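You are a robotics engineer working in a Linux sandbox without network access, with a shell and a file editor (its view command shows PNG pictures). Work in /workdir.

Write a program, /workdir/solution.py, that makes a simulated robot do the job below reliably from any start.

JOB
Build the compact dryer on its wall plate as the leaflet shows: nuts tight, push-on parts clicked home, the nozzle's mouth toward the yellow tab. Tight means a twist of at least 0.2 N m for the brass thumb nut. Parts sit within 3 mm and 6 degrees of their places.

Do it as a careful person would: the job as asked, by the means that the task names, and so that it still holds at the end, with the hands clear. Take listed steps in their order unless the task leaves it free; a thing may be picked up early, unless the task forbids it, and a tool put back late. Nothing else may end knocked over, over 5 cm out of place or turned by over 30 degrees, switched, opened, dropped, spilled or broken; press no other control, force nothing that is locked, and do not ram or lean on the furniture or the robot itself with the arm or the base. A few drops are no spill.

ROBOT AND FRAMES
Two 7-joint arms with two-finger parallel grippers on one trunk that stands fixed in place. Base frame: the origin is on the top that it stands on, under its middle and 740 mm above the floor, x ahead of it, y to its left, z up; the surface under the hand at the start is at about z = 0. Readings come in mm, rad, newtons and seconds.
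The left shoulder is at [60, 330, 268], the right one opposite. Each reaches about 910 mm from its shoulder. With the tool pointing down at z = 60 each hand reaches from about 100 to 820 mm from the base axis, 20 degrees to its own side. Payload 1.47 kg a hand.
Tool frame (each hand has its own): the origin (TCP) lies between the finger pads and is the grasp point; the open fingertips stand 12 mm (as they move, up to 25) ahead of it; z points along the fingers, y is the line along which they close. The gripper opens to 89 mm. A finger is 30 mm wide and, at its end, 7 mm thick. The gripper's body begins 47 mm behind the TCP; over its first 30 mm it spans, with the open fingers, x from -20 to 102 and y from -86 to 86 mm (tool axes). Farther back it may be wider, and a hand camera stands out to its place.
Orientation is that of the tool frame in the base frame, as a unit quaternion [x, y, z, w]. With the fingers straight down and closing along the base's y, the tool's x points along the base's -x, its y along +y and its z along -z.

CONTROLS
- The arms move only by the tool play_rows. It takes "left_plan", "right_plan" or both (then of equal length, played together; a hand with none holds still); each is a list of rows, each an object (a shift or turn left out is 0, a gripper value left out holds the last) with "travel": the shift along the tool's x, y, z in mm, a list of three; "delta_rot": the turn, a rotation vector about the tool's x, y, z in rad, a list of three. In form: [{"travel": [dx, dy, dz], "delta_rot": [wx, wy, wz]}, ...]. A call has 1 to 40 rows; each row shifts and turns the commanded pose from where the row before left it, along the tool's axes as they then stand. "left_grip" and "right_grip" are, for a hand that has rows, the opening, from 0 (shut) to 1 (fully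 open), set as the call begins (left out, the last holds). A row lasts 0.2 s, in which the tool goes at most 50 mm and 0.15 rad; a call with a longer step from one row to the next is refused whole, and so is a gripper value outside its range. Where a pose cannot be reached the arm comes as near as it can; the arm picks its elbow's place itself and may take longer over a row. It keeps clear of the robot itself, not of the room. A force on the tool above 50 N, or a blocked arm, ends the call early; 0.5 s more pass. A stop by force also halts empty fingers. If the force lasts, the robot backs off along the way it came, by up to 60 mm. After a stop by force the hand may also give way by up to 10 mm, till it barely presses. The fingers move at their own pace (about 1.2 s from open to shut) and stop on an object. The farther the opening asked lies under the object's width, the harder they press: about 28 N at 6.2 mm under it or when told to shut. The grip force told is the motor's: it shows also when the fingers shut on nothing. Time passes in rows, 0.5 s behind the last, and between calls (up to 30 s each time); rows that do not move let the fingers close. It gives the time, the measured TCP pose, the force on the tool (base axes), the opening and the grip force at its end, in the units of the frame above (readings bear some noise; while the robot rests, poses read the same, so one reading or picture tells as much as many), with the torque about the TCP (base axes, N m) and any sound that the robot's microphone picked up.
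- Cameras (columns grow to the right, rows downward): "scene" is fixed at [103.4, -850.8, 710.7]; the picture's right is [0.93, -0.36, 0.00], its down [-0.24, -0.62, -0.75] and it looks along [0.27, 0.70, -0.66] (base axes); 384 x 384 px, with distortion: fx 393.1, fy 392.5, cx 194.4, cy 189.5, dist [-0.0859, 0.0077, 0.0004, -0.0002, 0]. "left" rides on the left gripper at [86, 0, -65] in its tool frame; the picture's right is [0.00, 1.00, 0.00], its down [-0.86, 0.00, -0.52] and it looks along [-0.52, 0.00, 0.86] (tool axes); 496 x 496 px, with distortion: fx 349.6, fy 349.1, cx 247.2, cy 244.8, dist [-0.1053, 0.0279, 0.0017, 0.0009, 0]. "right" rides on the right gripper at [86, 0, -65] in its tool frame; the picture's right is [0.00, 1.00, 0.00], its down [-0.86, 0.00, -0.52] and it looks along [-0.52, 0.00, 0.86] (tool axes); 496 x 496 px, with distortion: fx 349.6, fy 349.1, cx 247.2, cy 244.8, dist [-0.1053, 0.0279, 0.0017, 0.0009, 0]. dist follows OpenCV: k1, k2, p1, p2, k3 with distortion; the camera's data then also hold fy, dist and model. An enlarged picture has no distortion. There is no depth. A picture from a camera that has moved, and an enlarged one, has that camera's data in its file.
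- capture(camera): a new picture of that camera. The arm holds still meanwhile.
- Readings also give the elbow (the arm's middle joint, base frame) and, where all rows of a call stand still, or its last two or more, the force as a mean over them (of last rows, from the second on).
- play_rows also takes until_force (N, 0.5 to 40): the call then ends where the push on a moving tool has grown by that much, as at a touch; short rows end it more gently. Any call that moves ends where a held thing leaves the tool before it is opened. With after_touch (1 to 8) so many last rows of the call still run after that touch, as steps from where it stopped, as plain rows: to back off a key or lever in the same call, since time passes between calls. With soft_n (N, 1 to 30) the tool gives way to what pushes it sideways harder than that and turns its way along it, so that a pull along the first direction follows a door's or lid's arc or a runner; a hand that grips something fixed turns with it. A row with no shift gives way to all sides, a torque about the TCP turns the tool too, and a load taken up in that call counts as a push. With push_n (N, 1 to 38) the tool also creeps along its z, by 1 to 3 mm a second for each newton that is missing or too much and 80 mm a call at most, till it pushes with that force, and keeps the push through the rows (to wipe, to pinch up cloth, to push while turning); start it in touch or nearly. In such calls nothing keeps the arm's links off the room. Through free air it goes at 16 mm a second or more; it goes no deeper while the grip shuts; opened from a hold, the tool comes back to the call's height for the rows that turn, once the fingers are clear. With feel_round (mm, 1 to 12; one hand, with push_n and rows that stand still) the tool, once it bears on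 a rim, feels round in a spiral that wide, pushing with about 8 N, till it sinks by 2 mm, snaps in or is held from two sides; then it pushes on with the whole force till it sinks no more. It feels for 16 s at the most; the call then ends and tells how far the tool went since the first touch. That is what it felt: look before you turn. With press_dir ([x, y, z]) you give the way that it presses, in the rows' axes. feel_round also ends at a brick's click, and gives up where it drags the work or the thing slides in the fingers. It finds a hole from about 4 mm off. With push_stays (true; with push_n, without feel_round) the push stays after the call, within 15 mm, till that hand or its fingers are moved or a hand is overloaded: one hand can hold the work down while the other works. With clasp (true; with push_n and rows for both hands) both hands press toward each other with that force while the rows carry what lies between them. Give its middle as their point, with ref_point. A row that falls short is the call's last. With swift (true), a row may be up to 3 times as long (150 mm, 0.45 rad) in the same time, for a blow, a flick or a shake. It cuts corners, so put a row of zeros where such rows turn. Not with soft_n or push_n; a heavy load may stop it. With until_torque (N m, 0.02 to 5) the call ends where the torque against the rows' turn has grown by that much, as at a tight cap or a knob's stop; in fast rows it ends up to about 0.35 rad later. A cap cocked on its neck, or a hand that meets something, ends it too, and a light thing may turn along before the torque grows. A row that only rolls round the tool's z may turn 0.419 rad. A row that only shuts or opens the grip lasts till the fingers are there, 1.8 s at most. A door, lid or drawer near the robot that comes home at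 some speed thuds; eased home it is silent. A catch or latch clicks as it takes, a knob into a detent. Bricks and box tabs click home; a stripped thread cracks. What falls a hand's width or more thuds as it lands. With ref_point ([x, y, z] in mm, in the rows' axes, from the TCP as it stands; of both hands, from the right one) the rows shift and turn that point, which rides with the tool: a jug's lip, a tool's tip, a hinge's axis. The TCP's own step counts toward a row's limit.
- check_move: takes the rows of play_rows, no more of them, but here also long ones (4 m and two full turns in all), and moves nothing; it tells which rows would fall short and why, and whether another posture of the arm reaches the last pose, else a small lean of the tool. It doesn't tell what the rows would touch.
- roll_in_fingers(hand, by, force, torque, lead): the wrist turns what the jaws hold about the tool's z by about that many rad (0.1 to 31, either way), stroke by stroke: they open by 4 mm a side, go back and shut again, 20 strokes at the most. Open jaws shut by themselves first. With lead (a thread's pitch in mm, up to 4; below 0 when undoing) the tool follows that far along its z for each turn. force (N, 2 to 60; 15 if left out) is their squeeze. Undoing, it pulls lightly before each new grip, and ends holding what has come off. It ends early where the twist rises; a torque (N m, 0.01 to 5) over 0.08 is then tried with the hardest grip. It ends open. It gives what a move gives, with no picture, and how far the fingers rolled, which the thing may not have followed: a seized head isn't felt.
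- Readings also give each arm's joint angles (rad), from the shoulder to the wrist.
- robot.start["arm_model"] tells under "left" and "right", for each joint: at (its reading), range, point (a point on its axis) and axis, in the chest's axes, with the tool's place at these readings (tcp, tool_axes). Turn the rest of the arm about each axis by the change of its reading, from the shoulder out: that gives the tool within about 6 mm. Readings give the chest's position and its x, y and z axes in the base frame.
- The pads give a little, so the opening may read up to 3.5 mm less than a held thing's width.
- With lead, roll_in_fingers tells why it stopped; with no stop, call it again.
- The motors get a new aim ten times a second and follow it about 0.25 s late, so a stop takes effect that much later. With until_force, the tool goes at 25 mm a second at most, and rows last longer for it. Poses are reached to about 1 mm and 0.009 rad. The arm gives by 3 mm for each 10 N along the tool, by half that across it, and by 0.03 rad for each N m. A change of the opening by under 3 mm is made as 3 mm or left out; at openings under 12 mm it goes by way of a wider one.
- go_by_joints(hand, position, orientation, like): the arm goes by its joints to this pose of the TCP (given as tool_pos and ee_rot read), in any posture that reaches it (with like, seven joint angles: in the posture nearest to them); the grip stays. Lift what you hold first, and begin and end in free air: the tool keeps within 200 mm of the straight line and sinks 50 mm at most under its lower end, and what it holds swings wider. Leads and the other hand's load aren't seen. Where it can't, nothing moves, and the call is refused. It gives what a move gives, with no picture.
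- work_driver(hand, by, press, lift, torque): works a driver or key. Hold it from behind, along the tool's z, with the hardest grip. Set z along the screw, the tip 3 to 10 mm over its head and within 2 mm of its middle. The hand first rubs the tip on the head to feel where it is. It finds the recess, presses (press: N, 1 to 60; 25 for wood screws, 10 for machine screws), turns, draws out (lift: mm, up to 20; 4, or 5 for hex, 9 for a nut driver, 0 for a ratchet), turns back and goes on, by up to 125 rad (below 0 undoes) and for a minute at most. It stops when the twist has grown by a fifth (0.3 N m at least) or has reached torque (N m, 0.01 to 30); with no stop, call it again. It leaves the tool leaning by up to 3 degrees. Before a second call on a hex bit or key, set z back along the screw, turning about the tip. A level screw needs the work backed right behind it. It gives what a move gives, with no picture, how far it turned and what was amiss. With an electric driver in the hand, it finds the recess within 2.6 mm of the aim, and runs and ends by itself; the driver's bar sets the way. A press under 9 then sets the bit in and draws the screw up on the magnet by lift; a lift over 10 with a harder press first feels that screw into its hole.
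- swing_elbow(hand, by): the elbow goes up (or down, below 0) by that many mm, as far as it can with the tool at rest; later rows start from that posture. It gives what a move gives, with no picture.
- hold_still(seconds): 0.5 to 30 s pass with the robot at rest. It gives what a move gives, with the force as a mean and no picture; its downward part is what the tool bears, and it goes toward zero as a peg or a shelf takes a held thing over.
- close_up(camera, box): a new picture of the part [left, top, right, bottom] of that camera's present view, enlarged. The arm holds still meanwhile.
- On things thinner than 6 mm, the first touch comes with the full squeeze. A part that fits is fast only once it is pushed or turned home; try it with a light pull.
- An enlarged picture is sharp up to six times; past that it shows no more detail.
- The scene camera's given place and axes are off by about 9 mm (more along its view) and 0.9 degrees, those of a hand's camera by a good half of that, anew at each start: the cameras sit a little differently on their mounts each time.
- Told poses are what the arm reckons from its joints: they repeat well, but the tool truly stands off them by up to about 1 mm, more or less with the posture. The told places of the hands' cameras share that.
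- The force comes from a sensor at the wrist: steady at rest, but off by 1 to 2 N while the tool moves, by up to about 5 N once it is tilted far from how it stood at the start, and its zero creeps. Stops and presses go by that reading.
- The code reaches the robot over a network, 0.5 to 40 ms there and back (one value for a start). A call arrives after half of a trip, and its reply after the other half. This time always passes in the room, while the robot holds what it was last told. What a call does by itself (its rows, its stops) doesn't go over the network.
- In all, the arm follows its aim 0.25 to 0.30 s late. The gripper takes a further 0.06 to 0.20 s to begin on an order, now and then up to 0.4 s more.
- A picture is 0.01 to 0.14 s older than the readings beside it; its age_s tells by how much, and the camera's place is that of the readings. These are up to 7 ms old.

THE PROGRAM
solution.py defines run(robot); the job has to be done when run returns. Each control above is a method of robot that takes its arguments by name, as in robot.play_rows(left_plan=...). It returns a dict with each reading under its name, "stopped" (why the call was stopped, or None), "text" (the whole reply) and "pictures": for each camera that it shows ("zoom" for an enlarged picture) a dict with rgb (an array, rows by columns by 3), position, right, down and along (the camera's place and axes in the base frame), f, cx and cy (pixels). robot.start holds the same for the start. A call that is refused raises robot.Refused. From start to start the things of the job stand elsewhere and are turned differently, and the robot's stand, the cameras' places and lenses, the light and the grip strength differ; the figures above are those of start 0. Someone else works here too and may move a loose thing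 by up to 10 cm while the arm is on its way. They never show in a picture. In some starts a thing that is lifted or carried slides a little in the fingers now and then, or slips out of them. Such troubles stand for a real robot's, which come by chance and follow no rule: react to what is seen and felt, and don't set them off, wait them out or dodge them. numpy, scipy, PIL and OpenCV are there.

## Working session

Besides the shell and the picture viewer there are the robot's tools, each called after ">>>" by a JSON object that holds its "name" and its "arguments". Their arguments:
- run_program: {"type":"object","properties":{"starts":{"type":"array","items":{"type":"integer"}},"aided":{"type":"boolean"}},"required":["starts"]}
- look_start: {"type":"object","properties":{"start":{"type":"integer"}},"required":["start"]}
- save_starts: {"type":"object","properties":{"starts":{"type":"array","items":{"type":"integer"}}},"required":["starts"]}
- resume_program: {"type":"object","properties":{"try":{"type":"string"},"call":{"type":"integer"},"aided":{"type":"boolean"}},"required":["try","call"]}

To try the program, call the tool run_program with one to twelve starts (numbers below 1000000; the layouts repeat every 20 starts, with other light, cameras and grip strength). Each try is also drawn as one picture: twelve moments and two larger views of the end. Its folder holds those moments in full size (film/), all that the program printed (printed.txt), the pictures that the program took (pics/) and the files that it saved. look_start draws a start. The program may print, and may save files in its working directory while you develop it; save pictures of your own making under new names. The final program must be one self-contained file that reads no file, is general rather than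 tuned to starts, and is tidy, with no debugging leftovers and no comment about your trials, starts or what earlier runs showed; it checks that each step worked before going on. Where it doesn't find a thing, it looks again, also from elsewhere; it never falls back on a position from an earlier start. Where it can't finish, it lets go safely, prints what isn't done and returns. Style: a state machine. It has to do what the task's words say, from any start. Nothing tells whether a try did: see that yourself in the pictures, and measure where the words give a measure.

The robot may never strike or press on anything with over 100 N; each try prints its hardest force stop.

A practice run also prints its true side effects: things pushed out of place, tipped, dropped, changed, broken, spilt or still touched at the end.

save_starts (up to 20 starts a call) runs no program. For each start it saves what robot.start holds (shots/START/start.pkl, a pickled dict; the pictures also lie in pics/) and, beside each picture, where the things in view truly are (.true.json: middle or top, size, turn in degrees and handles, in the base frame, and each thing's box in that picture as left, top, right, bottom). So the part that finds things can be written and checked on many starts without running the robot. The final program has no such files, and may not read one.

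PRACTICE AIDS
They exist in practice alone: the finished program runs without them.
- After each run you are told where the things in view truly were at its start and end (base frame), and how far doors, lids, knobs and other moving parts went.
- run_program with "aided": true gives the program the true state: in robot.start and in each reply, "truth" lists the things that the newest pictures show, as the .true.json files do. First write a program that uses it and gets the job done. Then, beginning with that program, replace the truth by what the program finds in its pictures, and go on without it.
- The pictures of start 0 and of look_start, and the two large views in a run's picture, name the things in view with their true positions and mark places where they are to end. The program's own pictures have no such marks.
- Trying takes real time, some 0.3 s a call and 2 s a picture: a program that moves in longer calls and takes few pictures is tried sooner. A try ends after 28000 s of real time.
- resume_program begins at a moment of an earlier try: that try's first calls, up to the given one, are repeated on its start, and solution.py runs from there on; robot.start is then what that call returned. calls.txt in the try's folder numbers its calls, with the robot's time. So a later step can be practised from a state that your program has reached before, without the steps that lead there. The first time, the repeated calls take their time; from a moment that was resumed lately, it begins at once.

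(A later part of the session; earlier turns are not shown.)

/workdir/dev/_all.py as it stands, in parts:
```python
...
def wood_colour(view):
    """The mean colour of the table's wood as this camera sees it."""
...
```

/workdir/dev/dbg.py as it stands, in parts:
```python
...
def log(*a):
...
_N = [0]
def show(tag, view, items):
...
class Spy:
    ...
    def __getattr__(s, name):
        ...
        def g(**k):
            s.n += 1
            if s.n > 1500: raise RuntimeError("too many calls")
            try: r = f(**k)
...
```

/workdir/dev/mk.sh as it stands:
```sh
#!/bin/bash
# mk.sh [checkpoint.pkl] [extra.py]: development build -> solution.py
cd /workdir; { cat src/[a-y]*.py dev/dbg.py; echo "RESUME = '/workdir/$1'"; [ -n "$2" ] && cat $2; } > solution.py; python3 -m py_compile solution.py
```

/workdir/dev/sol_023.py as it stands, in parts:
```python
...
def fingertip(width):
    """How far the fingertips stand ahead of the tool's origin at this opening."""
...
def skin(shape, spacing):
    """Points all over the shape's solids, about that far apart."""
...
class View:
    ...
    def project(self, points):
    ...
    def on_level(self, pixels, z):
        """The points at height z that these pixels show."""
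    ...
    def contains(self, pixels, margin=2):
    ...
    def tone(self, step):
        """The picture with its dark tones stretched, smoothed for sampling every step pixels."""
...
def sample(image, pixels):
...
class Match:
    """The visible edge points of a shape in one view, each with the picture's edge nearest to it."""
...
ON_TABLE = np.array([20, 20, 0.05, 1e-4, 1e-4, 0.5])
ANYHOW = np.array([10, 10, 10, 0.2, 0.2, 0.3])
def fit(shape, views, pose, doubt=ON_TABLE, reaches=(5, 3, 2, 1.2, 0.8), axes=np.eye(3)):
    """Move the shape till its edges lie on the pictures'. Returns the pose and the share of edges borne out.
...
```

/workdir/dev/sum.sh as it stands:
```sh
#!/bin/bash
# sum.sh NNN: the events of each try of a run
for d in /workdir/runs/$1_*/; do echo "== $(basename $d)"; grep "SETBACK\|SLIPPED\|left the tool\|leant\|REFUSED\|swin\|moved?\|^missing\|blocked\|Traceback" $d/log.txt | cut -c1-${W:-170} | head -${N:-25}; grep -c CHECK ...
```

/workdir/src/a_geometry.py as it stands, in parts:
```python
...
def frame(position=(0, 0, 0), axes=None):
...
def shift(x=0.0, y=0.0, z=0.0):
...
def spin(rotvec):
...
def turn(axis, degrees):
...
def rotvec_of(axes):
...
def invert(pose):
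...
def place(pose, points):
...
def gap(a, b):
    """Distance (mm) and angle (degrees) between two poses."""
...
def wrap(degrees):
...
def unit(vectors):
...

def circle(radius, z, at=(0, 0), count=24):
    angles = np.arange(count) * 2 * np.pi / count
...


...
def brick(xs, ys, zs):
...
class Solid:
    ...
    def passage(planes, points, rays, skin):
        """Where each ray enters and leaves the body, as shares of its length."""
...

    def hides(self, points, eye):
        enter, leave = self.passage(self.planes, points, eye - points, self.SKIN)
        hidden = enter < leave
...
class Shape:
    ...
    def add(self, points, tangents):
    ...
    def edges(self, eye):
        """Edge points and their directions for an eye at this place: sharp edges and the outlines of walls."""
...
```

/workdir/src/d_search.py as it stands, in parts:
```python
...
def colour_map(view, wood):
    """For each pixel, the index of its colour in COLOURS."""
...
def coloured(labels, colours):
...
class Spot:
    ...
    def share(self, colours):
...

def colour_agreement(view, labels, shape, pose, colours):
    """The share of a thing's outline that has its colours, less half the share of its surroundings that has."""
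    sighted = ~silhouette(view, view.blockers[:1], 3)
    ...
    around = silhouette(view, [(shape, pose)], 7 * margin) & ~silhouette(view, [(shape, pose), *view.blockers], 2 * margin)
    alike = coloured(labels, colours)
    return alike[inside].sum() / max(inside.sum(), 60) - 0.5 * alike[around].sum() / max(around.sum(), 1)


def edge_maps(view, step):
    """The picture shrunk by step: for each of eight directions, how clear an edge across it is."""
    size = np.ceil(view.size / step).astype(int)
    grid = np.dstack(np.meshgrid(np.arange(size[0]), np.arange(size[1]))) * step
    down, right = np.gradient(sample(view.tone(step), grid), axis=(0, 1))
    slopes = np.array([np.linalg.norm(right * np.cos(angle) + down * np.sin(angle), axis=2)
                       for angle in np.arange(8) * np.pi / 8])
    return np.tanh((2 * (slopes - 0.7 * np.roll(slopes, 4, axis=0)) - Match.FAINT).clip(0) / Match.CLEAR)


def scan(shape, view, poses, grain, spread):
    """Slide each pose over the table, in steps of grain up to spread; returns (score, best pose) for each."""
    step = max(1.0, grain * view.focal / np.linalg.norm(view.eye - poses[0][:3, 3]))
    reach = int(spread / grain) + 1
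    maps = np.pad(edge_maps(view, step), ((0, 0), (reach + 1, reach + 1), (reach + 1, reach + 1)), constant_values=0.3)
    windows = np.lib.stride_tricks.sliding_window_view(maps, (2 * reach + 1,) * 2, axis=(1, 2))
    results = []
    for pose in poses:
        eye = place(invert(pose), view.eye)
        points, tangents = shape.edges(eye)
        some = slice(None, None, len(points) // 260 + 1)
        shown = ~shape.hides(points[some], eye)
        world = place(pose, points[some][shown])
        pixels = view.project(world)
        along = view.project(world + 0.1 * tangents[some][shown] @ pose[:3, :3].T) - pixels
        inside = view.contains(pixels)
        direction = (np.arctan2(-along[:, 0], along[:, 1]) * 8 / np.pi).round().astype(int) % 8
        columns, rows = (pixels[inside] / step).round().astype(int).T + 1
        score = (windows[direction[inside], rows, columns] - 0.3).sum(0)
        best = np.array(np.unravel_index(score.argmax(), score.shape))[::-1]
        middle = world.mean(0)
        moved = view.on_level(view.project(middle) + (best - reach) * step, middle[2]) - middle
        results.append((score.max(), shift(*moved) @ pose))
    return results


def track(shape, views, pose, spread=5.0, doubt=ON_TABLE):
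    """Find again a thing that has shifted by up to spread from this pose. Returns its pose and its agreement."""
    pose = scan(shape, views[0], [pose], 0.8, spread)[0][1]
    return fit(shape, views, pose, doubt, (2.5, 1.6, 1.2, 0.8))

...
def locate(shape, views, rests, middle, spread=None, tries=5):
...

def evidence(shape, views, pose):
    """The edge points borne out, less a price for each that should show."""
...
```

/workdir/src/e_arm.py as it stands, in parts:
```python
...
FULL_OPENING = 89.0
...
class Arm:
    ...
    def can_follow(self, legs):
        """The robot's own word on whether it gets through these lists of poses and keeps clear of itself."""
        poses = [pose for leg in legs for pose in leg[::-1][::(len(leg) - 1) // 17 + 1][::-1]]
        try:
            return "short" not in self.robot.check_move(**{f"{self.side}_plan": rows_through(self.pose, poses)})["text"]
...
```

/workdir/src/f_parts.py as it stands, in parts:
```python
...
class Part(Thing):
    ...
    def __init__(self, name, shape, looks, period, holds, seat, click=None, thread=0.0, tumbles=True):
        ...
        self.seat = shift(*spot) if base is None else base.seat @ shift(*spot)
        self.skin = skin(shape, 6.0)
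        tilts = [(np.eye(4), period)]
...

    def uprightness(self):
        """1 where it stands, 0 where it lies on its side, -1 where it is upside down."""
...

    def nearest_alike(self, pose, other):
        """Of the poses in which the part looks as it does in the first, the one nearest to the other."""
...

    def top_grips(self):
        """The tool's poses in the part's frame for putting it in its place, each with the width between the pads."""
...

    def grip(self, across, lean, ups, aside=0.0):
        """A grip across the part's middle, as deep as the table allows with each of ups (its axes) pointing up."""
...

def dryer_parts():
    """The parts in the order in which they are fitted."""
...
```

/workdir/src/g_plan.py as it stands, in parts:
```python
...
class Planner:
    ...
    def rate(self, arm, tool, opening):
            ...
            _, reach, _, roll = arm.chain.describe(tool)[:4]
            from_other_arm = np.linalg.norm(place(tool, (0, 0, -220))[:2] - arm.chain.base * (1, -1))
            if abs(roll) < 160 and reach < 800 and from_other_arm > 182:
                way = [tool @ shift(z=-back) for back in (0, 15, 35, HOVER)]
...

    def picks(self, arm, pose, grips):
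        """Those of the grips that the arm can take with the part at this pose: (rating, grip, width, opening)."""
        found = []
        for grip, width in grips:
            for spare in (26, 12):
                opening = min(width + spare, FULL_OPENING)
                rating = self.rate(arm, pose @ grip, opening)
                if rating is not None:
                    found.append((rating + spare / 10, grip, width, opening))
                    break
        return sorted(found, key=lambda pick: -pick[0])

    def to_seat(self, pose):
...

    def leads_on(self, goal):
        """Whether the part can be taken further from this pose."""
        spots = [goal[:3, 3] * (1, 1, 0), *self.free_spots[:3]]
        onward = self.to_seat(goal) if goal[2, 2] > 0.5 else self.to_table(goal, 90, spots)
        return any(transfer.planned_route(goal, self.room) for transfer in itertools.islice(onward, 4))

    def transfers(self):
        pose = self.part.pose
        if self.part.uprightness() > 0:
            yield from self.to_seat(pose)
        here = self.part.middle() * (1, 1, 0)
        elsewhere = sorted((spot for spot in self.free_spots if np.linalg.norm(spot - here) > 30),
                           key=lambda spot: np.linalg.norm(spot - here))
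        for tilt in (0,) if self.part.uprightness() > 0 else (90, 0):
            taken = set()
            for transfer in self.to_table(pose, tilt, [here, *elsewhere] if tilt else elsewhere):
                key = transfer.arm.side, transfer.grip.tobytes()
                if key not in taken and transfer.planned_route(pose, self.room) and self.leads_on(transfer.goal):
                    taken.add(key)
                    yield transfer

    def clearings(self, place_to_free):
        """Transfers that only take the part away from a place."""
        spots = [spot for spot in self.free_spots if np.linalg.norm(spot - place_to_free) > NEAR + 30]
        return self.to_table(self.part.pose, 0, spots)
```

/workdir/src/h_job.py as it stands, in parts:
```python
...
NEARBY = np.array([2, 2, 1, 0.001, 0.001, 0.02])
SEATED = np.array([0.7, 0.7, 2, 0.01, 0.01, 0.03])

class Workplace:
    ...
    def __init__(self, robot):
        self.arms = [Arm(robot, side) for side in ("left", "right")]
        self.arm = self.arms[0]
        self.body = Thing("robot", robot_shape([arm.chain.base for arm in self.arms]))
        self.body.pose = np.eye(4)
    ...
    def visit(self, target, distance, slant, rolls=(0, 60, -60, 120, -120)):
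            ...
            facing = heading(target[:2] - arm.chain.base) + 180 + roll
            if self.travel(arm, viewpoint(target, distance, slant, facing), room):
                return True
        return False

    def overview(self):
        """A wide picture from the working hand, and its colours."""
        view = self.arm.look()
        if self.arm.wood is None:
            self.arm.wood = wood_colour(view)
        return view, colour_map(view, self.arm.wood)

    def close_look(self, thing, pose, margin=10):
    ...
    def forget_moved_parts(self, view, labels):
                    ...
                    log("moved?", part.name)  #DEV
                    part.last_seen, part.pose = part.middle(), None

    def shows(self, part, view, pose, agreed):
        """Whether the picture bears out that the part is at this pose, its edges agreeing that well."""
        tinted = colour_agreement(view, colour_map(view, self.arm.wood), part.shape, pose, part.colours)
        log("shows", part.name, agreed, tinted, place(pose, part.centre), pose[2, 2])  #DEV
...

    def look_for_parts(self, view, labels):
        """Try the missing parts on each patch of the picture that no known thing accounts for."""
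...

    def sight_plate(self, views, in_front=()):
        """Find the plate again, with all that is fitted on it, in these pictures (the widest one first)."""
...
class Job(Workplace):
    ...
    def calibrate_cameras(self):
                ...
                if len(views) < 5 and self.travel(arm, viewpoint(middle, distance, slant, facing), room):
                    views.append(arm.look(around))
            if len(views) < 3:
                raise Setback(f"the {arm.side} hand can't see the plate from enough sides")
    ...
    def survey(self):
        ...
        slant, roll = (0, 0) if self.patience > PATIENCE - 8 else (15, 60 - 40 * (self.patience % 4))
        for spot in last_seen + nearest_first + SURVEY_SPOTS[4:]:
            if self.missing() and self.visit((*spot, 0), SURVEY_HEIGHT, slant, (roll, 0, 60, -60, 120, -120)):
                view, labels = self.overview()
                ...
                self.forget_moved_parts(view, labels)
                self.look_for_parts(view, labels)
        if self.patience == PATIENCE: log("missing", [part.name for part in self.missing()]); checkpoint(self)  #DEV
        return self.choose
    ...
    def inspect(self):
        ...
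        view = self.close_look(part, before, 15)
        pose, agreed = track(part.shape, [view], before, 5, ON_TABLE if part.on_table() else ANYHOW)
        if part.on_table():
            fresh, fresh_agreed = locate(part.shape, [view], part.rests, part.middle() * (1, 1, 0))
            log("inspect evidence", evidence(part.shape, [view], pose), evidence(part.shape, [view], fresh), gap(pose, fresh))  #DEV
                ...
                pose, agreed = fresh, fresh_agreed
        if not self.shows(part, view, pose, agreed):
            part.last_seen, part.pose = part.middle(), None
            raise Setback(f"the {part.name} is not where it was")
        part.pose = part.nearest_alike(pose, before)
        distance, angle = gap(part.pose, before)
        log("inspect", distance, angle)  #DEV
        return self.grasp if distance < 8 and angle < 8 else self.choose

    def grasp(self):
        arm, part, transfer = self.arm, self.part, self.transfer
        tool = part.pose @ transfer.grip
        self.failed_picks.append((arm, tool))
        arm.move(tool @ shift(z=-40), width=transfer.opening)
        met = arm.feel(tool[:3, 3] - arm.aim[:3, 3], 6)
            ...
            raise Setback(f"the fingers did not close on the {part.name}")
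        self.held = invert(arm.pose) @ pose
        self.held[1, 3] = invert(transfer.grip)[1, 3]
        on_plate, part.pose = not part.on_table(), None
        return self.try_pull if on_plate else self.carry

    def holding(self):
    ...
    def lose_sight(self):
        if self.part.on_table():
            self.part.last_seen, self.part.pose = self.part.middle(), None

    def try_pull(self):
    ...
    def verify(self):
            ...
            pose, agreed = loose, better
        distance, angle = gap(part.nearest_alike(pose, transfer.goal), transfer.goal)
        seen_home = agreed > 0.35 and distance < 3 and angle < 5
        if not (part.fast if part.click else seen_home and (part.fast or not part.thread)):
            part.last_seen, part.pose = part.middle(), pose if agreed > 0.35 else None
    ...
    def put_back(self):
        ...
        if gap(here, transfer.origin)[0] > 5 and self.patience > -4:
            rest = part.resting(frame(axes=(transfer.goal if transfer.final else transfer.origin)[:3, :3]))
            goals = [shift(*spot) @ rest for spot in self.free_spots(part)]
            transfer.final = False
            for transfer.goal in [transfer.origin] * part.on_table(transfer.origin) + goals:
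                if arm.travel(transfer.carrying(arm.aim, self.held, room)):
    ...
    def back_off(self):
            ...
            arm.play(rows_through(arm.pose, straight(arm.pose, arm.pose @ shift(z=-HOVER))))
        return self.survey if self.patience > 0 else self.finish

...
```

View /workdir/pics/a.png

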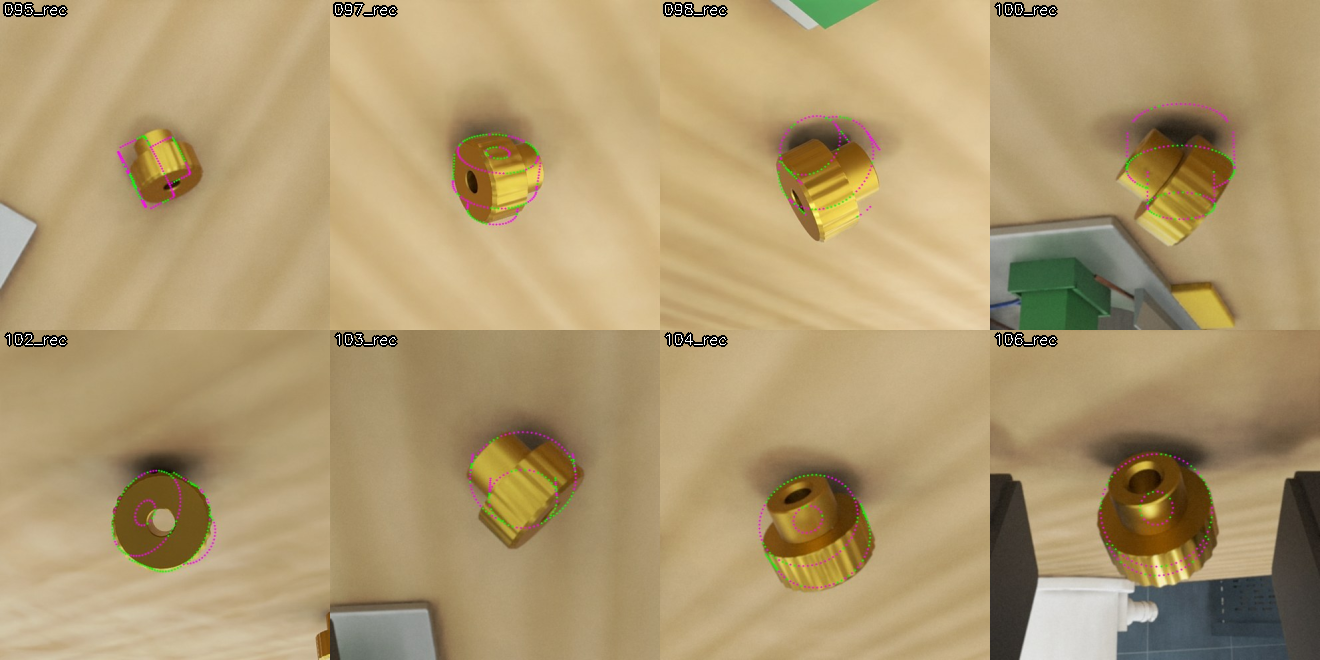

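```bash
cd /workdir
cp -r src dev/src_v2; python3 - <<'E'
def sub(f,a,b):
    s=open(f).read(); assert s.count(a)==1,(f,a); open(f,'w').write(s.replace(a,b))
def cut(f,a,b,new):
    s=open(f).read(); assert s.count(a)==1,(f,a); i=s.index(a); j=s.index(b,i) if b else len(s); open(f,'w').write(s[:i]+new+s[j:])
# ---- geometry
sub('src/a_geometry.py','''    def hides(self, points, eye):
        enter, leave = self.passage(self.planes''','''    def encloses(self, points, depth):
        """Which of the points lie deeper than that in the body."""
        inside = (points @ self.planes[:, :3].T + self.planes[:, 3]).max(1) < -depth
        return inside if self.hole is None else inside & ((points @ self.hole[:, :3].T + self.hole[:, 3]).max(1) > depth)

    def hides(self, points, eye):
        enter, leave = self.passage(self.planes''')
sub('src/a_geometry.py','''def circle(radius''','''def tipping(start, end):
    """The least turn that takes one direction to the other."""
    return frame(axes=Rotation.align_vectors([end], [start])[0].as_matrix())


def circle(radius''')
# ---- search
f='src/d_search.py'
cut(f,'def edge_maps(','def track(','''def edge_maps(view, step):
    """The picture shrunk by step: for each of eight directions, how clear an edge across it is."""
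    size = np.ceil(view.size / step).astype(int)
    grid = np.dstack(np.meshgrid(np.arange(size[0]), np.arange(size[1]))) * step
    down, right = np.gradient(sample(view.tone(step), grid), axis=(0, 1))
    slopes = np.array([np.linalg.norm(right * np.cos(angle) + down * np.sin(angle), axis=2)
                       for angle in np.arange(8) * np.pi / 8])
    return np.tanh((2 * (slopes - 0.7 * np.roll(slopes, 4, axis=0)) - Match.FAINT).clip(0) / Match.CLEAR)


def outline_samples(pixels, margin):
    """Pixels well inside the outline of the given ones, and as many just outside it."""
    rays = circle(1, 0)[:, :2]
    middle = (pixels.min(0) + pixels.max(0)) / 2
    rim = pixels[((pixels - middle) @ rays.T).argmax(0)]
    rim = (rim + np.roll(rim, 2, axis=0)) / 2
    return (np.vstack([middle + share * (rim - middle) for share in (0.4, 0.85)]),
            np.vstack([rim + widths * margin * np.roll(rays, 1, axis=0) for widths in (1, 2)]))


def scan(shape, view, poses, grain, spread, tint=None):
    """Slide each pose over the table, in steps of grain up to spread; returns (score, best pose) for each.

    The score counts the edges that the picture bears out, and how well tint, a mask of it, fills the outline.
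    """
    step = max(1.0, grain * view.focal / np.linalg.norm(view.eye - poses[0][:3, 3]))
    reach = int(spread / grain) + 1
    maps = edge_maps(view, step) - 0.3
    if tint is not None:
        tinted = cv2.resize(np.float32(tint), None, fx=1 / step, fy=1 / step, interpolation=cv2.INTER_AREA)
        tinted = cv2.resize(tinted, maps.shape[:0:-1])
        maps = np.concatenate([maps, [1.5 * (tinted - 1), -0.7 * tinted]])
    windows = np.lib.stride_tricks.sliding_window_view(
        np.pad(maps, ((0, 0), (reach + 1, reach + 1), (reach + 1, reach + 1))), (2 * reach + 1,) * 2, axis=(1, 2))
    results = []
    for pose in poses:
        eye = place(invert(pose), view.eye)
        points, tangents = shape.edges(eye)
        some = slice(None, None, len(points) // 260 + 1)
        shown = ~shape.hides(points[some], eye)
        world = place(pose, points[some][shown])
        pixels = view.project(world)
        along = view.project(world + 0.1 * tangents[some][shown] @ pose[:3, :3].T) - pixels
        layer = (np.arctan2(-along[:, 0], along[:, 1]) * 8 / np.pi).round().astype(int) % 8
        if tint is not None:
            inner, outer = outline_samples(pixels, 3 * step)
            pixels, layer = np.vstack([pixels, inner, outer]), np.r_[layer, [8] * len(inner), [9] * len(outer)]
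        inside = view.contains(pixels)
        columns, rows = (pixels[inside] / step).round().astype(int).T + 1
        score = windows[layer[inside], rows, columns].sum(0)
        best = np.array(np.unravel_index(score.argmax(), score.shape))[::-1]
        middle = world.mean(0)
        moved = view.on_level(view.project(middle) + (best - reach) * step, middle[2]) - middle
        results.append((score.max(), shift(*moved) @ pose))
    return results


''')
sub(f,'''def evidence(shape''','''def all_turns(period):
    """A fair spread of the ways in which a thing can be turned, if it looks the same after period about its axis."""
    spins = period // 16 or 1
    count = min(2500 // spins, 800)
    return [turn(Z, 137.5 * index) @ turn(Y, np.degrees(np.arccos(1 - (2 * index + 1) / count))) @ turn(Z, yaw)
            for index in range(count) for yaw in np.arange(spins) * period / spins]


def locate_anyhow(shape, period, views, tints, middles, spread):
    """Poses, turned any way and within spread of one of the middles, that the pictures suggest.

    The first picture gives the line of sight and the turn, the others how far along that line it is.
    """
    corners = shape.corners()
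    centre, grain = (corners.min(0) + corners.max(0)) / 2, max(1.2, np.ptp(corners, axis=0).max() / 40)
    eye, guesses = views[0].eye, []
    for middle in middles:
        poses = [shift(*middle) @ axes @ shift(*-centre) for axes in all_turns(period)]
        for score, pose in sorted(scan(shape, views[0], poses, grain, spread, tints[0]), key=lambda entry: -entry[0])[:150]:
            there = place(pose, centre)
            guesses.append((score, shift(*there) @ tipping(middle - eye, there - eye) @ shift(*-there) @ pose))
    chosen, depths = [], np.arange(-36, 37, 2 * grain)
    for score, pose in sorted(guesses, key=lambda entry: -entry[0]):
        near = [other for _, other in chosen if np.linalg.norm(place(pose - other, centre)) < 12]
        if len(chosen) < 50 and len(near) < 25 and all(gap(pose, other)[1] > 10 for other in near):
            chosen.append((score, pose))
    ranked = []
    for score, pose in chosen:
        poses = [shift(*depth * unit(place(pose, centre) - eye)) @ pose for depth in depths]
        scores = sum(np.array([entry[0] for entry in scan(shape, view, poses, grain, grain / 2, tint)])
                     for view, tint in zip(views[1:], tints[1:]))
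        ranked.append((score + scores.max(), poses[scores.argmax()]))
    return [fit(shape, views, pose, ANYHOW, grain * np.array([3, 2.2, 1.6, 1.1, 0.8, 0.6]))
            for _, pose in sorted(ranked, key=lambda entry: -entry[0])[:16]]


def evidence(shape''')
# ---- parts
f='src/f_parts.py'
sub(f,'self.skin = skin(shape, 6.0)','self.skin, self.fine_skin = skin(shape, 6.0), skin(shape, 2.5)')
cut(f,'    def uprightness(self):','    def nearest_alike(','''    def nearest_rest(self, pose):
        """The usual way of resting on the table that is nearest to this pose."""
        up = pose[2, :3]
        side = unit(up * (1, 1, 0))
        ups = [Z, -Z, side] if self.period == ROUND else [Z, -Z, X, -X, Y, -Y] if len(self.rests) > 1 else [Z]
        axes = tipping(pose[:3, :3] @ max(ups, key=lambda other: other @ up), Z) @ frame(axes=pose[:3, :3])
        rest = self.resting(axes)
        return shift(*place(pose - rest, self.centre) * (1, 1, 0)) @ rest

    def at_rest(self, pose):
        distance, angle = gap(pose, self.nearest_rest(pose))
        return distance < 3 and angle < 4

''')
cut(f,'    def grip(self, across','def dryer_parts','''    def pinches(self, up):
        """Lines along which the fingers can close on the part while up (in its axes) points up.

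        Each comes with the directions in the part that may point up once it is put down.
        """
        level = X if self.period == 180 or abs(up[2]) > 0.999 else unit(np.cross(Z, up))
        for way in range(0, 360, 90 if self.period == 180 else 15):
            across = spin(Z * np.radians(way)) @ level
            yield across, [Z, np.cross(Z, across), np.cross(across, Z), -Z]
        if self.period < 360:
            for across in (Z, -Z):
                yield across, [X, Y, -X, -Y] if self.period == 180 else [np.cross(level, Z)]

    def grip(self, across, along, ups, aside, short):
        """A grip across the part's middle and its width there, or None if the fingers would get no fair hold.

        It is as deep as the table allows with each of ups (in the part's axes) pointing up, or so much short of that.
        """
        axes = np.array([np.cross(across, along), across, along]).T
        tip = self.centre * Z + 10 * along + aside * axes[:, 0]
        for up in ups:
            lowest = tip @ up - FINGER_HALF_WIDTH * abs(axes[:, 0] @ up) - (self.skin @ up).min()
            tip = tip + max(0.0, 3.0 - lowest) * unit(up - (up @ across) * across)
        tip = tip - short * along
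        x, y, z = ((self.fine_skin - tip) @ axes).T
        in_line = np.abs(x) < FINGER_HALF_WIDTH
        padded = y[in_line & (z < -2)]
        if len(padded) < 20 or np.ptp(padded) < np.ptp(y[in_line]) - 0.5 or abs(padded.min() + padded.max()) > 3:
            return None
        width = np.ptp(padded)
        return (frame(tip, axes) @ shift(z=-fingertip(width)), width) if width < FULL_OPENING - 10 and z.min() > -62 else None


''')
# ---- planner
f='src/g_plan.py'
sub(f,'''            from_other_arm = np.linalg.norm(place(tool, (0, 0, -220))[:2] - arm.chain.base * (1, -1))
''','''            wrist = place(tool, [(0, 0, -220), (0, 0, -220 - HOVER)])[:, :2]
            from_other_arm = np.linalg.norm(wrist - arm.chain.base * (1, -1), axis=1).min()
''')
sub(f,'''        for grip, width in grips:
            for spare in (26, 12):
                opening = min(width + spare, FULL_OPENING)
                rating = self.rate(arm, pose @ grip, opening)
                if rating is not None:
                    found.append((rating + spare / 10, grip, width, opening))
                    break
        return sorted(found, key=lambda pick: -pick[0])
''','''XX''')
cut(f,'    def picks(self','    def leads_on(','''    def pick(self, arm, pose, grips):
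        """The first of the grips that the arm can take with the part at this pose: (rating, grip, width, opening)."""
        for place_in_line, (grip, width) in enumerate(grips):
            for spare in (26, 12, 7):
                opening = min(width + spare, FULL_OPENING)
                rating = self.rate(arm, pose @ grip, opening)
                if rating is not None:
                    return rating + spare / 10 - place_in_line, grip, width, opening
        return None

    def to_seat(self, pose):
        part, found = self.part, []
        seats = [self.seat @ turn(Z, yaw) for yaw in range(0, 360, part.period)]
        for arm in self.arms:
            for rating, grip, width, opening in filter(None, (self.pick(arm, pose, [one]) for one in part.top_grips())):
                ratings = [self.rate(arm, seat @ grip, width + 8) for seat in seats]
                ends = [(end, seat) for end, seat in zip(ratings, seats) if end is not None]
                if ends:
                    end, seat = max(ends, key=lambda entry: entry[0])
                    found.append((rating + end, Transfer(arm, part, grip, width, opening, seat, True)))
        return [transfer for _, transfer in sorted(found, key=lambda entry: -entry[0])]

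    def grips(self, pose, righting):
        """Ways to hold the part at this pose and put it down nearer to upright (if righting) or as it is.

        Each is a list of grips, the deepest first; the direction in the part that then points up; and its merit.
        """
        part, up, at_rest = self.part, pose[2, :3], self.part.at_rest(pose)
        if part.period == 360 and up[2] > 0.8:
            for (grip, width), lean in itertools.product(part.top_grips(), (0, -15, 15, -30, 30)):
                if not righting and (abs(lean) < 20 or width > 50):
                    yield [(shift(z=abs(lean) / 4) @ grip @ turn(Y, lean), width)], Z, -abs(lean) / 5
            return
        for across, new_ups in part.pinches(up):
            if abs(across @ up) > (0.05 if at_rest else 0.75):
                continue
            down = unit((up @ across) * across - up)
            for new_up, lean in itertools.product(new_ups, LEANS):
                along = spin(across * np.radians(lean)) @ down
                new_lean = np.degrees(np.arctan2(np.cross(along, new_up) @ across, -along @ new_up))
                wanted = new_up[2] > up[2] + 0.3 if righting else new_up @ up > (0.99 if at_rest else 0.6)
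                if wanted and -36 < new_lean < 66:
                    for aside in (0,) if at_rest and (righting or lean) else (0, -9, 9):
                        grips = [part.grip(across, along, [up, new_up], aside, short) for short in (0, 3.5, 7, 10, 13)]
                        merit = 4 * (along @ up) ** 2 - abs(aside) / 3 + 3 * new_up[2]
                        yield list(filter(None, grips[:2] if at_rest else grips)), new_up, merit

    def to_table(self, pose, righting, spots):
        """Transfers to one of the spots that tip the part nearer to upright (if righting) or leave it as it is."""
        part = self.part
        picks = [(self.pick(arm, pose, grips), arm, up, merit)
                 for grips, up, merit in self.grips(pose, righting) for arm in self.arms]
        picks = sorted((entry for entry in picks if entry[0]), key=lambda entry: -entry[0][0] - entry[3])
        for (_, grip, width, opening), arm, up, _ in picks:
            rest = part.resting(tipping(up, Z))
            goals = []
            for spot in spots:
                roll = arm.chain.describe(shift(*spot) @ rest @ grip)[3]
                goals += [shift(*spot) @ turn(Z, yaw - roll) @ rest for yaw in (0, 40, -40, 90, -90)]
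            for goal in goals:
                if self.room.clear(place(goal, part.skin) + 2 * Z, 20) and (self.rate(arm, goal @ grip, width + 16) or 0) > 4:
                    yield Transfer(arm, part, grip, width, opening, goal, False)

''')
sub(f,'else self.to_table(goal, 90, spots)','else self.to_table(goal, True, spots)')
cut(f,'    def transfers(self):',None,'''    def transfers(self):
        pose, here = self.part.pose, self.part.middle() * (1, 1, 0)
        if pose[2, 2] > 0.98:
            yield from self.to_seat(pose)
        elsewhere = sorted((spot for spot in self.free_spots if np.linalg.norm(spot - here) > 30),
                           key=lambda spot: np.linalg.norm(spot - here))
        for righting in (True, False):
            taken = set()
            for transfer in self.to_table(pose, righting, [here] * (righting or not self.part.at_rest(pose)) + elsewhere):
                key = transfer.arm.side, transfer.grip.tobytes()
                if key not in taken and transfer.planned_route(pose, self.room) and self.leads_on(transfer.goal):
                    taken.add(key)
                    yield transfer

    def clearings(self, place_to_free):
        """Transfers that only take the part away from a place."""
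        spots = [spot for spot in self.free_spots if np.linalg.norm(spot - place_to_free) > NEAR + 30]
        return self.to_table(self.part.pose, False, spots)
''')
# ---- arm
sub('src/e_arm.py','''        poses = [pose for leg in legs for pose in leg[::-1][::(len(leg) - 1) // 17 + 1][::-1]]
''','''        shares = (1 - np.cos(np.linspace(0, np.pi, 19))) / 2
        poses = [leg[index] for leg in legs for index in np.unique(np.round(shares * (len(leg) - 1)).astype(int))]
''')
# ---- job
f='src/h_job.py'
sub(f,'''            if self.travel(arm, viewpoint(target, distance, slant, facing), room):
                return True
''','''            if self.travel(arm, viewpoint(target, distance, slant, facing), room):
                if arm.width < FULL_OPENING - 5:
                    arm.grip(FULL_OPENING)
                return True
''')
cut(f,'    def look_for_parts(','    def sight_plate(','''    def look_for_parts(self, view, labels, strictly):
        """Try the missing parts, resting as usual, on each patch of the picture that no known thing accounts for.

        Returns the patches that are left, each as a part that it may be and its place.
        """
        left = []
        for spot in spots(view, labels, self.things()):
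            middle = view.on_level(spot.pixel, 0.4 * min(spot.girth, 140)) * (1, 1, 0)
            likely = [part for part in self.missing() if 0.5 < spot.girth / part.girth < 1.65
                      and spot.share(part.colours) > 0.6 and spot.share(part.colours[:1]) > 0.15]
            if likely and spot.stands_alone and np.linalg.norm(middle - self.plate.pose[:3, 3]) < 700:
                size = max(np.ptp(part.shape.corners(), axis=0).max() for part in likely) * 0.7 + 10
                close = self.arm.look(middle + brick((-size, size), (-size, size), (0, 40)), self.things())
                fits = [(*locate(part.shape, [close], part.rests, middle), part) for part in likely]
                for pose, agreed, part in sorted(fits, key=lambda entry: -entry[1]):
                    if self.shows(part, close, pose, agreed) and (agreed > 0.72 or not strictly):
                        part.pose = pose
                        break
                else:
                    left += [(part, middle) for part in likely]
        return left

    def hunt(self, part, spot, spread, top, roll):
        """Look from three sides for a part that may lie any way, within spread of the spot and up to that high."""
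        size = np.ptp(part.skin, axis=0).max() / 2
        around = spot + brick(*[(-spread - size, spread + size)] * 2, (0, top))
        views, tints = [], []
        for slant, turned in ((0, 0), (26, -75), (26, 75)):
            rolls = [wrap(roll + turned + more) for more in (0, 30, -30, 60, -60)]
            if self.visit(spot + top / 2 * Z, 260 + spread, slant, rolls):
                views.append(self.arm.look(around, self.things()))
                wood = self.arm.wood if self.arm.wood is not None else self.overview() and self.arm.wood
                tints.append(coloured(colour_map(views[-1], wood), part.colours))
        if len(views) < 2:
            return
        keep_hunt(self, part, views, tints, spot, spread, top)  #DEV
        self.judge_hunt(part, views, tints, spot, spread, top)

    def judge_hunt(self, part, views, tints, spot, spread, top):
        size = np.ptp(part.skin, axis=0).max() / 2
        middles = [spot + height * Z for height in np.arange(25, top + size, 55)]
        rated = []
        for pose, agreed in locate_anyhow(part.shape, part.period, views, tints, middles, spread):
            points = place(pose, part.skin)
            sunk = np.any([solid.encloses(place(invert(at), points), 2) for shape, at in self.things()
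                           for solid in shape.solids] + [points[:, 2] < -3], axis=0).mean()
            tinted = np.mean([colour_agreement(view, tint, part.shape, pose) for view, tint in zip(views, tints)])
            log("hunt", agreed, tinted, sunk, evidence(part.shape, views, pose), place(pose, part.centre), pose[:3, 2])  #DEV
            rated.append((agreed + 0.3 * tinted - 2 * sunk, pose))
        merit, pose = max(rated, key=lambda entry: entry[0])
        log("hunted", part.name, merit, place(pose, part.centre), pose[:3, 2], part.at_rest(pose))  #DEV
        for view in views: show("hunt", view, [(part.shape, pose)])  #DEV
        if merit > 0.62:
            part.pose = fit(part.shape, views, part.nearest_rest(pose))[0] if part.at_rest(pose) else pose

''')
sub(f,'colour_agreement(view, colour_map(view, self.arm.wood), part.shape, pose, part.colours)','colour_agreement(view, coloured(colour_map(view, self.arm.wood), part.colours), part.shape, pose)')
sub('src/d_search.py','def colour_agreement(view, labels, shape, pose, colours):','def colour_agreement(view, alike, shape, pose):')
sub('src/d_search.py','    alike = coloured(labels, colours)\n','')
sub('src/d_search.py','''that has its colours, less half the share of its surroundings that has."""''','''that the mask alike fills, less half that share of its surroundings."""''')
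sub(f,'''        for spot in last_seen + nearest_first + SURVEY_SPOTS[4:]:
''','''        strictly, tried = bool(last_seen) or self.patience < PATIENCE - 1, []
        for spot in last_seen + nearest_first + SURVEY_SPOTS[4:]:
''')
sub(f,'''                self.look_for_parts(view, labels)
''','''                suspects = [(part, middle, 20, 30) for part, middle in self.look_for_parts(view, labels, strictly)]
                top, middle = self.plate.shape.corners()[:, 2].max(), self.plate.pose[:3, 3] * (1, 1, 0)
                for part in self.missing():
                    if part.last_seen is not None and np.linalg.norm((part.last_seen - middle)[:2]) < 260:
                        suspects.append((part, middle, 125, top))
                for part, middle, spread, top in suspects:
                    fresh = all(other is not part or np.linalg.norm(middle - where) > 30 for other, where in tried)
                    if strictly and part.pose is None and fresh and len(tried) < 8:
                        tried.append((part, middle))
                        self.hunt(part, middle, spread, top, roll)
''')
sub(f,'''5, ON_TABLE if part.on_table() else ANYHOW)
        if part.on_table():
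''','''5, ON_TABLE if part.at_rest(before) else ASKEW)
        if part.at_rest(before):
''')
sub(f,'SEATED = ','ASKEW = np.array([2, 2, 1.5, 0.04, 0.04, 0.04])\nSEATED = ')
sub(f,'''        if not self.shows(part, view, pose, agreed):
            part.last_seen, part.pose = part.middle(), None
            raise Setback(f"the {part.name} is not where it was")
        part.pose = part.nearest_alike(pose, before)
        distance, angle = gap(part.pose, before)
        log("inspect", distance, angle)  #DEV
        return self.grasp if distance < 8 and angle < 8 else self.choose
''','''        pose = part.nearest_alike(pose, before)
        distance, angle = gap(pose, before)
        log("inspect", distance, angle)  #DEV
        as_thought = distance < 8 and angle < 8
        if not self.shows(part, view, pose, agreed) or agreed < 0.72 and not as_thought:
            self.lose_sight()
            raise Setback(f"the {part.name} is not where it was")
        part.pose = pose
        return self.grasp if as_thought else self.choose
''')
sub(f,'''        self.held = invert(arm.pose) @ pose
        self.held[1, 3] = invert(transfer.grip)[1, 3]
        on_plate, part.pose = not part.on_table(), None
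        return self.try_pull if on_plate else self.carry
''','''        self.held, part.pose = part.squared_up(invert(arm.pose) @ pose, invert(transfer.grip)), None
        return self.try_pull if transfer.final and gap(pose, transfer.goal)[0] < 8 else self.carry
''')
sub('src/f_parts.py','''    def top_grips(self):''','''    def squared_up(self, seen, planned):
        """Its pose in the tool's frame once the pads have shut on it, from that pose as seen before and as planned."""
        slack = [Y, planned[:3, 2]] if self.period == 360 else [Y]
        turned = sum(axis * (axis @ rotvec_of(seen @ invert(planned))) for axis in slack)
        pinch = place(invert(planned), 15 * Z)
        held = frame(axes=spin(turned)) @ planned
        return shift(*place(seen, pinch) * (1, 0, 1) - place(held, pinch)) @ held

    def top_grips(self):''')
sub(f,'''        if self.part.on_table():
            self.part.last_seen, self.part.pose = self.part.middle(), None
''','''        self.part.last_seen, self.part.pose = self.part.middle(), None
''')
sub(f,'''        distance, angle = gap(part.nearest_alike(pose, transfer.goal), transfer.goal)
        seen_home = agreed > 0.35 and distance < 3 and angle < 5
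''','''        distance, angle = gap(*(at @ shift(*part.centre) for at in (part.nearest_alike(pose, transfer.goal), transfer.goal)))
        seen_home = agreed > 0.35 and distance < 3.5 and angle < 8
''')
sub(f,'[transfer.origin] * part.on_table(transfer.origin)','[transfer.origin] * part.at_rest(transfer.origin)')
sub(f,'''            rest = part.resting(frame(axes=(transfer.goal if transfer.final else transfer.origin)[:3, :3]))
''','''            rest = part.resting(frame(axes=part.nearest_rest(here)[:3, :3]))
''')
cut(f,'''        arm = self.arm
        if self.transfer is not None and arm.width''','        return self.survey if self.patience','''        """Draw the hand back the way that it points, or else up, or else up and toward its own side."""
        arm = self.arm
        if self.transfer is not None and arm.width < self.transfer.width + 6:
            arm.grip(max(arm.width, self.transfer.width) + 8)
        upright = arm.chain.compose(arm.chain.describe(arm.pose) * (1, 1, 1, 1, 0, 0) + (0, 0, 120, 0, 0, 0))
        for goal in (arm.pose @ shift(z=-HOVER), shift(z=HOVER) @ arm.pose, upright, shift(60, arm.chain.base[1] / 4) @ upright):
            if arm.pose[2, 3] < 250 and arm.can_follow([straight(arm.pose, goal)]):
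                arm.play(rows_through(arm.pose, straight(arm.pose, goal)))
                break
''')
sub(f,'''                    part.last_seen, part.pose = part.middle(), None

    def shows''','''                    part.last_seen, part.pose = part.middle(), None

    def shows''')
f='dev/dbg.py'
open(f,'a').write('''
def keep_hunt(job, part, views, tints, spot, spread, top):
    _N[0] += 1
    key = part.name.split()[-1]
    true = [t["centre"] for t in (job.arm.robot.truth or []) if t["name"].endswith(key) and "centre" in t]
    log("HUNT", _N[0], part.name, spot, spread, top, "TRUE", true)
    pickle.dump(dict(part=job.parts.index(part), tints=[np.packbits(t) for t in tints], spot=spot, spread=spread, top=top, true=true,
                     things=[(t.pose, getattr(t, "fitted", None)) for t in [job.plate, job.leaflet, *job.parts]],
                     views=[dict(png=cv2.imencode('.png', v.rgb)[1], focal=v.focal, centre=v.centre, pose=v.pose, tool=v.blockers[0][1]) for v in views]), open(f"hunt_{_N[0]:03d}.pkl", "wb"))
''')
E
grep -n "on_table\|uprightness" src/*.py dev/t_plan.py; sed -n 1,12p dev/tools.py; for s in 2; do (python3 dev/t_plan.py $s 0 1 2 3 4 5 6 7 8 9 > /tmp/p1.txt &  python3 dev/t_plan.py $s 10 11 12 13 14 15 16 17 18 19 > /tmp/p2.txt; wait); cat /tmp/p1.txt /tmp/p2.txt | sed 's/([0-9]*)//g' ; done
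```

```text
import sys,glob,pickle,json,os
_src=''.join(open(f).read() for f in sorted(glob.glob('/workdir/src/*.py')))
exec(compile(_src,'/workdir/dev/_all.py','exec'),globals()); open('/workdir/dev/_all.py','w').write(_src)
np.set_printoptions(precision=2,suppress=True,linewidth=200)
def ld(f): return pickle.load(open(f,'rb'))
def overlay(view,items,S=1.5,g=0.75,reach=0.8,dots=True):
    im=cv2.resize((255*(view.rgb[:,:,::-1]/255.)**g).astype('uint8'),None,fx=S,fy=S,interpolation=cv2.INTER_CUBIC)
    for shape,pose in items:
        m=Match(view,shape,pose,reach); px=(view.project(place(pose,m.points))+0.5)*S-0.5
        for p,s in zip(px,m.support()):
            cv2.circle(im,tuple((p*16).round().astype(int).tolist()),18,(0,255,0) if s>0.5 else (255,0,255),-1,cv2.LINE_AA,4)
    return im
0 2 17s fuse:rlR term:rL time:lR moto:L capa:R fan:L hous:R nut:rR nut:lR heat:lR filt:R cove:L butt:R nozz:rL
1 2 9s fuse:lrR term:rR time:rR moto:R capa:L fan:R hous:R nut:R nut:R heater? filt:rR cove:L butt:R nozz:R
2 2 10s fuse:rL term:lL time:lR moto:R capa:L fan:lL hous:R nut:L nut:R heat:L filt:R cove:L butt:R nozz:lL
3 2 21s fuse:lR term:rrL time:rlR moto:R capa:R fan:rR hous:R nut:lR nut:lR heat:llR filt:L cove:L butt:L nozz:R
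4 2 11s fuse:lL term:llR time:lR moto:R capa:lL fan:R hous:R nut:R nut:L heat:llL filt:R cove:L butt:R nozz:lL
5 2 13s fuse:rL term:rL time:llR motor? capa:R fan:R hous:R nut:lL nut:R heat:llL filt:rR cove:L butt:L nozz:R
6 2 11s fuse:llL term:lL time:lR moto:L capa:L fan:L hous:R nut:L nut:L heat:lrL filt:L cove:L butt:lL nozz:L
7 2 5s fuse:lL terminal? timer? moto:L capa:R fan:L hous:L nut:R nut:L heat:llL filt:R cove:L butt:L nozz:L
8 2 7s fuse:rR term:rR time:lR moto:R capa:L fan:R hous:R nut:R nut:R heat:llL filt:L cove:L butt:L nozz:lL
9 2 13s fuse:rrL term:rlR time:rrR moto:lR capa:R fan:R hous:R nut:R nut:L heat:lrR filt:R cove:L butt:L nozz:R
10 2 13s fuse:lR term:rrL time:rlR moto:L capa:L fan:R hous:R nut:R nut:L heat:lL filt:R cove:L butt:lL nozz:lL
11 2 9s fuse? term:rR time:rR moto:R capacitor? fan:R hous:R nut:R nut:L heat:llL filt:lR cove:L butt:R nozz:rL
12 2 12s fuse:lrR term:rR time:rR moto:R capa:R fan:L hous:R nut:rR nut:R heat:llL filt:R cove:L butt:L nozz:rR
13 2 11s fuse? term:rL time:rR moto:lL capa:R fan:L hous:L nut:L nut:R heat:llL filt:L cove:L butt:rL nozz:L
14 2 8s fuse:rlR term:lR time:lR moto:L capa:L fan:R hous:R nut:R nut:R heat:llR filt:L cove:L butt:L nozz:rL
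15 2 12s fuse:lL term:llR time:lR moto:R capa:L fan:rR hous:R nut:R nut:L heat:rL filt:L cove:L butt:L nozz:lL
16 2 11s fuse:llR term:llR time:lR moto:L capa:L fan:R hous:R nut:R nut:L heat:llL filt:R cove:L butt:L nozz:R
17 2 13s fuse:llL term:l[moto]FAIL@[ 87. -66.   8.] time:llR moto:L capa:L fan:lL hous:R nut:R nut:lL heat:lL filt:R cove:L butt:R nozz:L
18 2 12s fuse:rR term:rR time:R moto:L capa:FAIL@[88.  6. 26.] fan:rL hous:R nut:lR nut:R heat:rL filt:R cove:L butt:L nozz:lL
19 2 18s fuse:rlR terminal? time:rlR moto:lR capa:R fan:R hous:R nut:R nut? heat:lR filt:rR cove:L butt:L nozz:rL
```

```bash
cd /workdir && cat > dev/drop.py <<'E'

# ---- practice only: let each part fall once
_align, _carry, _DONE = Job.align, Job.carry, set()
_RNG = [None]
def _rng(job):
    if _RNG[0] is None: _RNG[0] = np.random.default_rng(int(abs(job.plate.pose[1, 3] * 1000)) + SEED)
    return _RNG[0]
def _drop(job, goal):
    arm = job.arm
    for up in range(0, 120, 8):
        g = shift(z=up) @ goal
        if job.room().clear(place(g, arm.hull(job.transfer.width + 10, place(job.held, job.part.skin))), 4): break
    if not arm.travel(arm.route(arm.aim, g, job.room(), arm.hull(job.transfer.width, place(job.held, job.part.skin)))): return
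    _DONE.add(job.part); log("DROPPING", job.part.name, place(arm.pose @ job.held, job.part.centre))
    arm.grip(job.transfer.width + 10)
    raise Setback("dropped on purpose")
def align(self):
    r = _rng(self)
    if self.part not in _DONE and self.part.name not in SPARE_PARTS:
        inward = (self.plate.pose - self.transfer.goal)[:3, 3] * (1, 1, 0)
        size = 6 if self.part.hides_plate else 25
        goal = shift(*r.uniform(-size, size, 2), r.uniform(0, 15)) @ self.arm.aim @ turn(Y, r.uniform(-15, 15) * (not self.part.hides_plate))
        if r.random() < ON_TABLE_SHARE:
            spot = self.free_spots(self.part)[0]
            goal = shift(*(spot - goal[:3, 3]) * (1, 1, 0)) @ goal @ turn(Y, r.choice([-30, 30]) * (not self.part.hides_plate))
            goal[2, 3] = 120
        _drop(self, goal)
    return _align(self)
Job.align = align
SEED, ON_TABLE_SHARE, SPARE_PARTS = 0, 0.25, []
E
python3 - <<'E'
f='/workdir/src/h_job.py'; s=open(f).read()
a='''                wood = self.arm.wood if self.arm.wood is not None else self.overview() and self.arm.wood
                tints.append(coloured(colour_map(views[-1], wood), part.colours))
'''
assert a in s
s=s.replace(a,'''                tints.append(coloured(colour_map(views[-1], self.arm.wood), part.colours))
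''')
a='''        view = self.arm.look()
        if self.arm.wood is None:
            self.arm.wood = wood_colour(view)
        return view, colour_map(view, self.arm.wood)
'''
assert a in s
s=s.replace(a,'''        view = self.arm.look()
        if self.arm.wood is None:
            self.arm.wood = wood_colour(view)
        return view, colour_map(view, self.arm.wood)
''')
a='''                    views.append(arm.look(around))
'''
assert a in s
s=s.replace(a,a+'''                    if arm.wood is None:
                        self.overview()
''')
open(f,'w').write(s)
E
sed -i 's/s.n > 1500/s.n > 2500/' dev/dbg.py; dev/mk.sh none dev/drop.py
```

```text
(no output)
```

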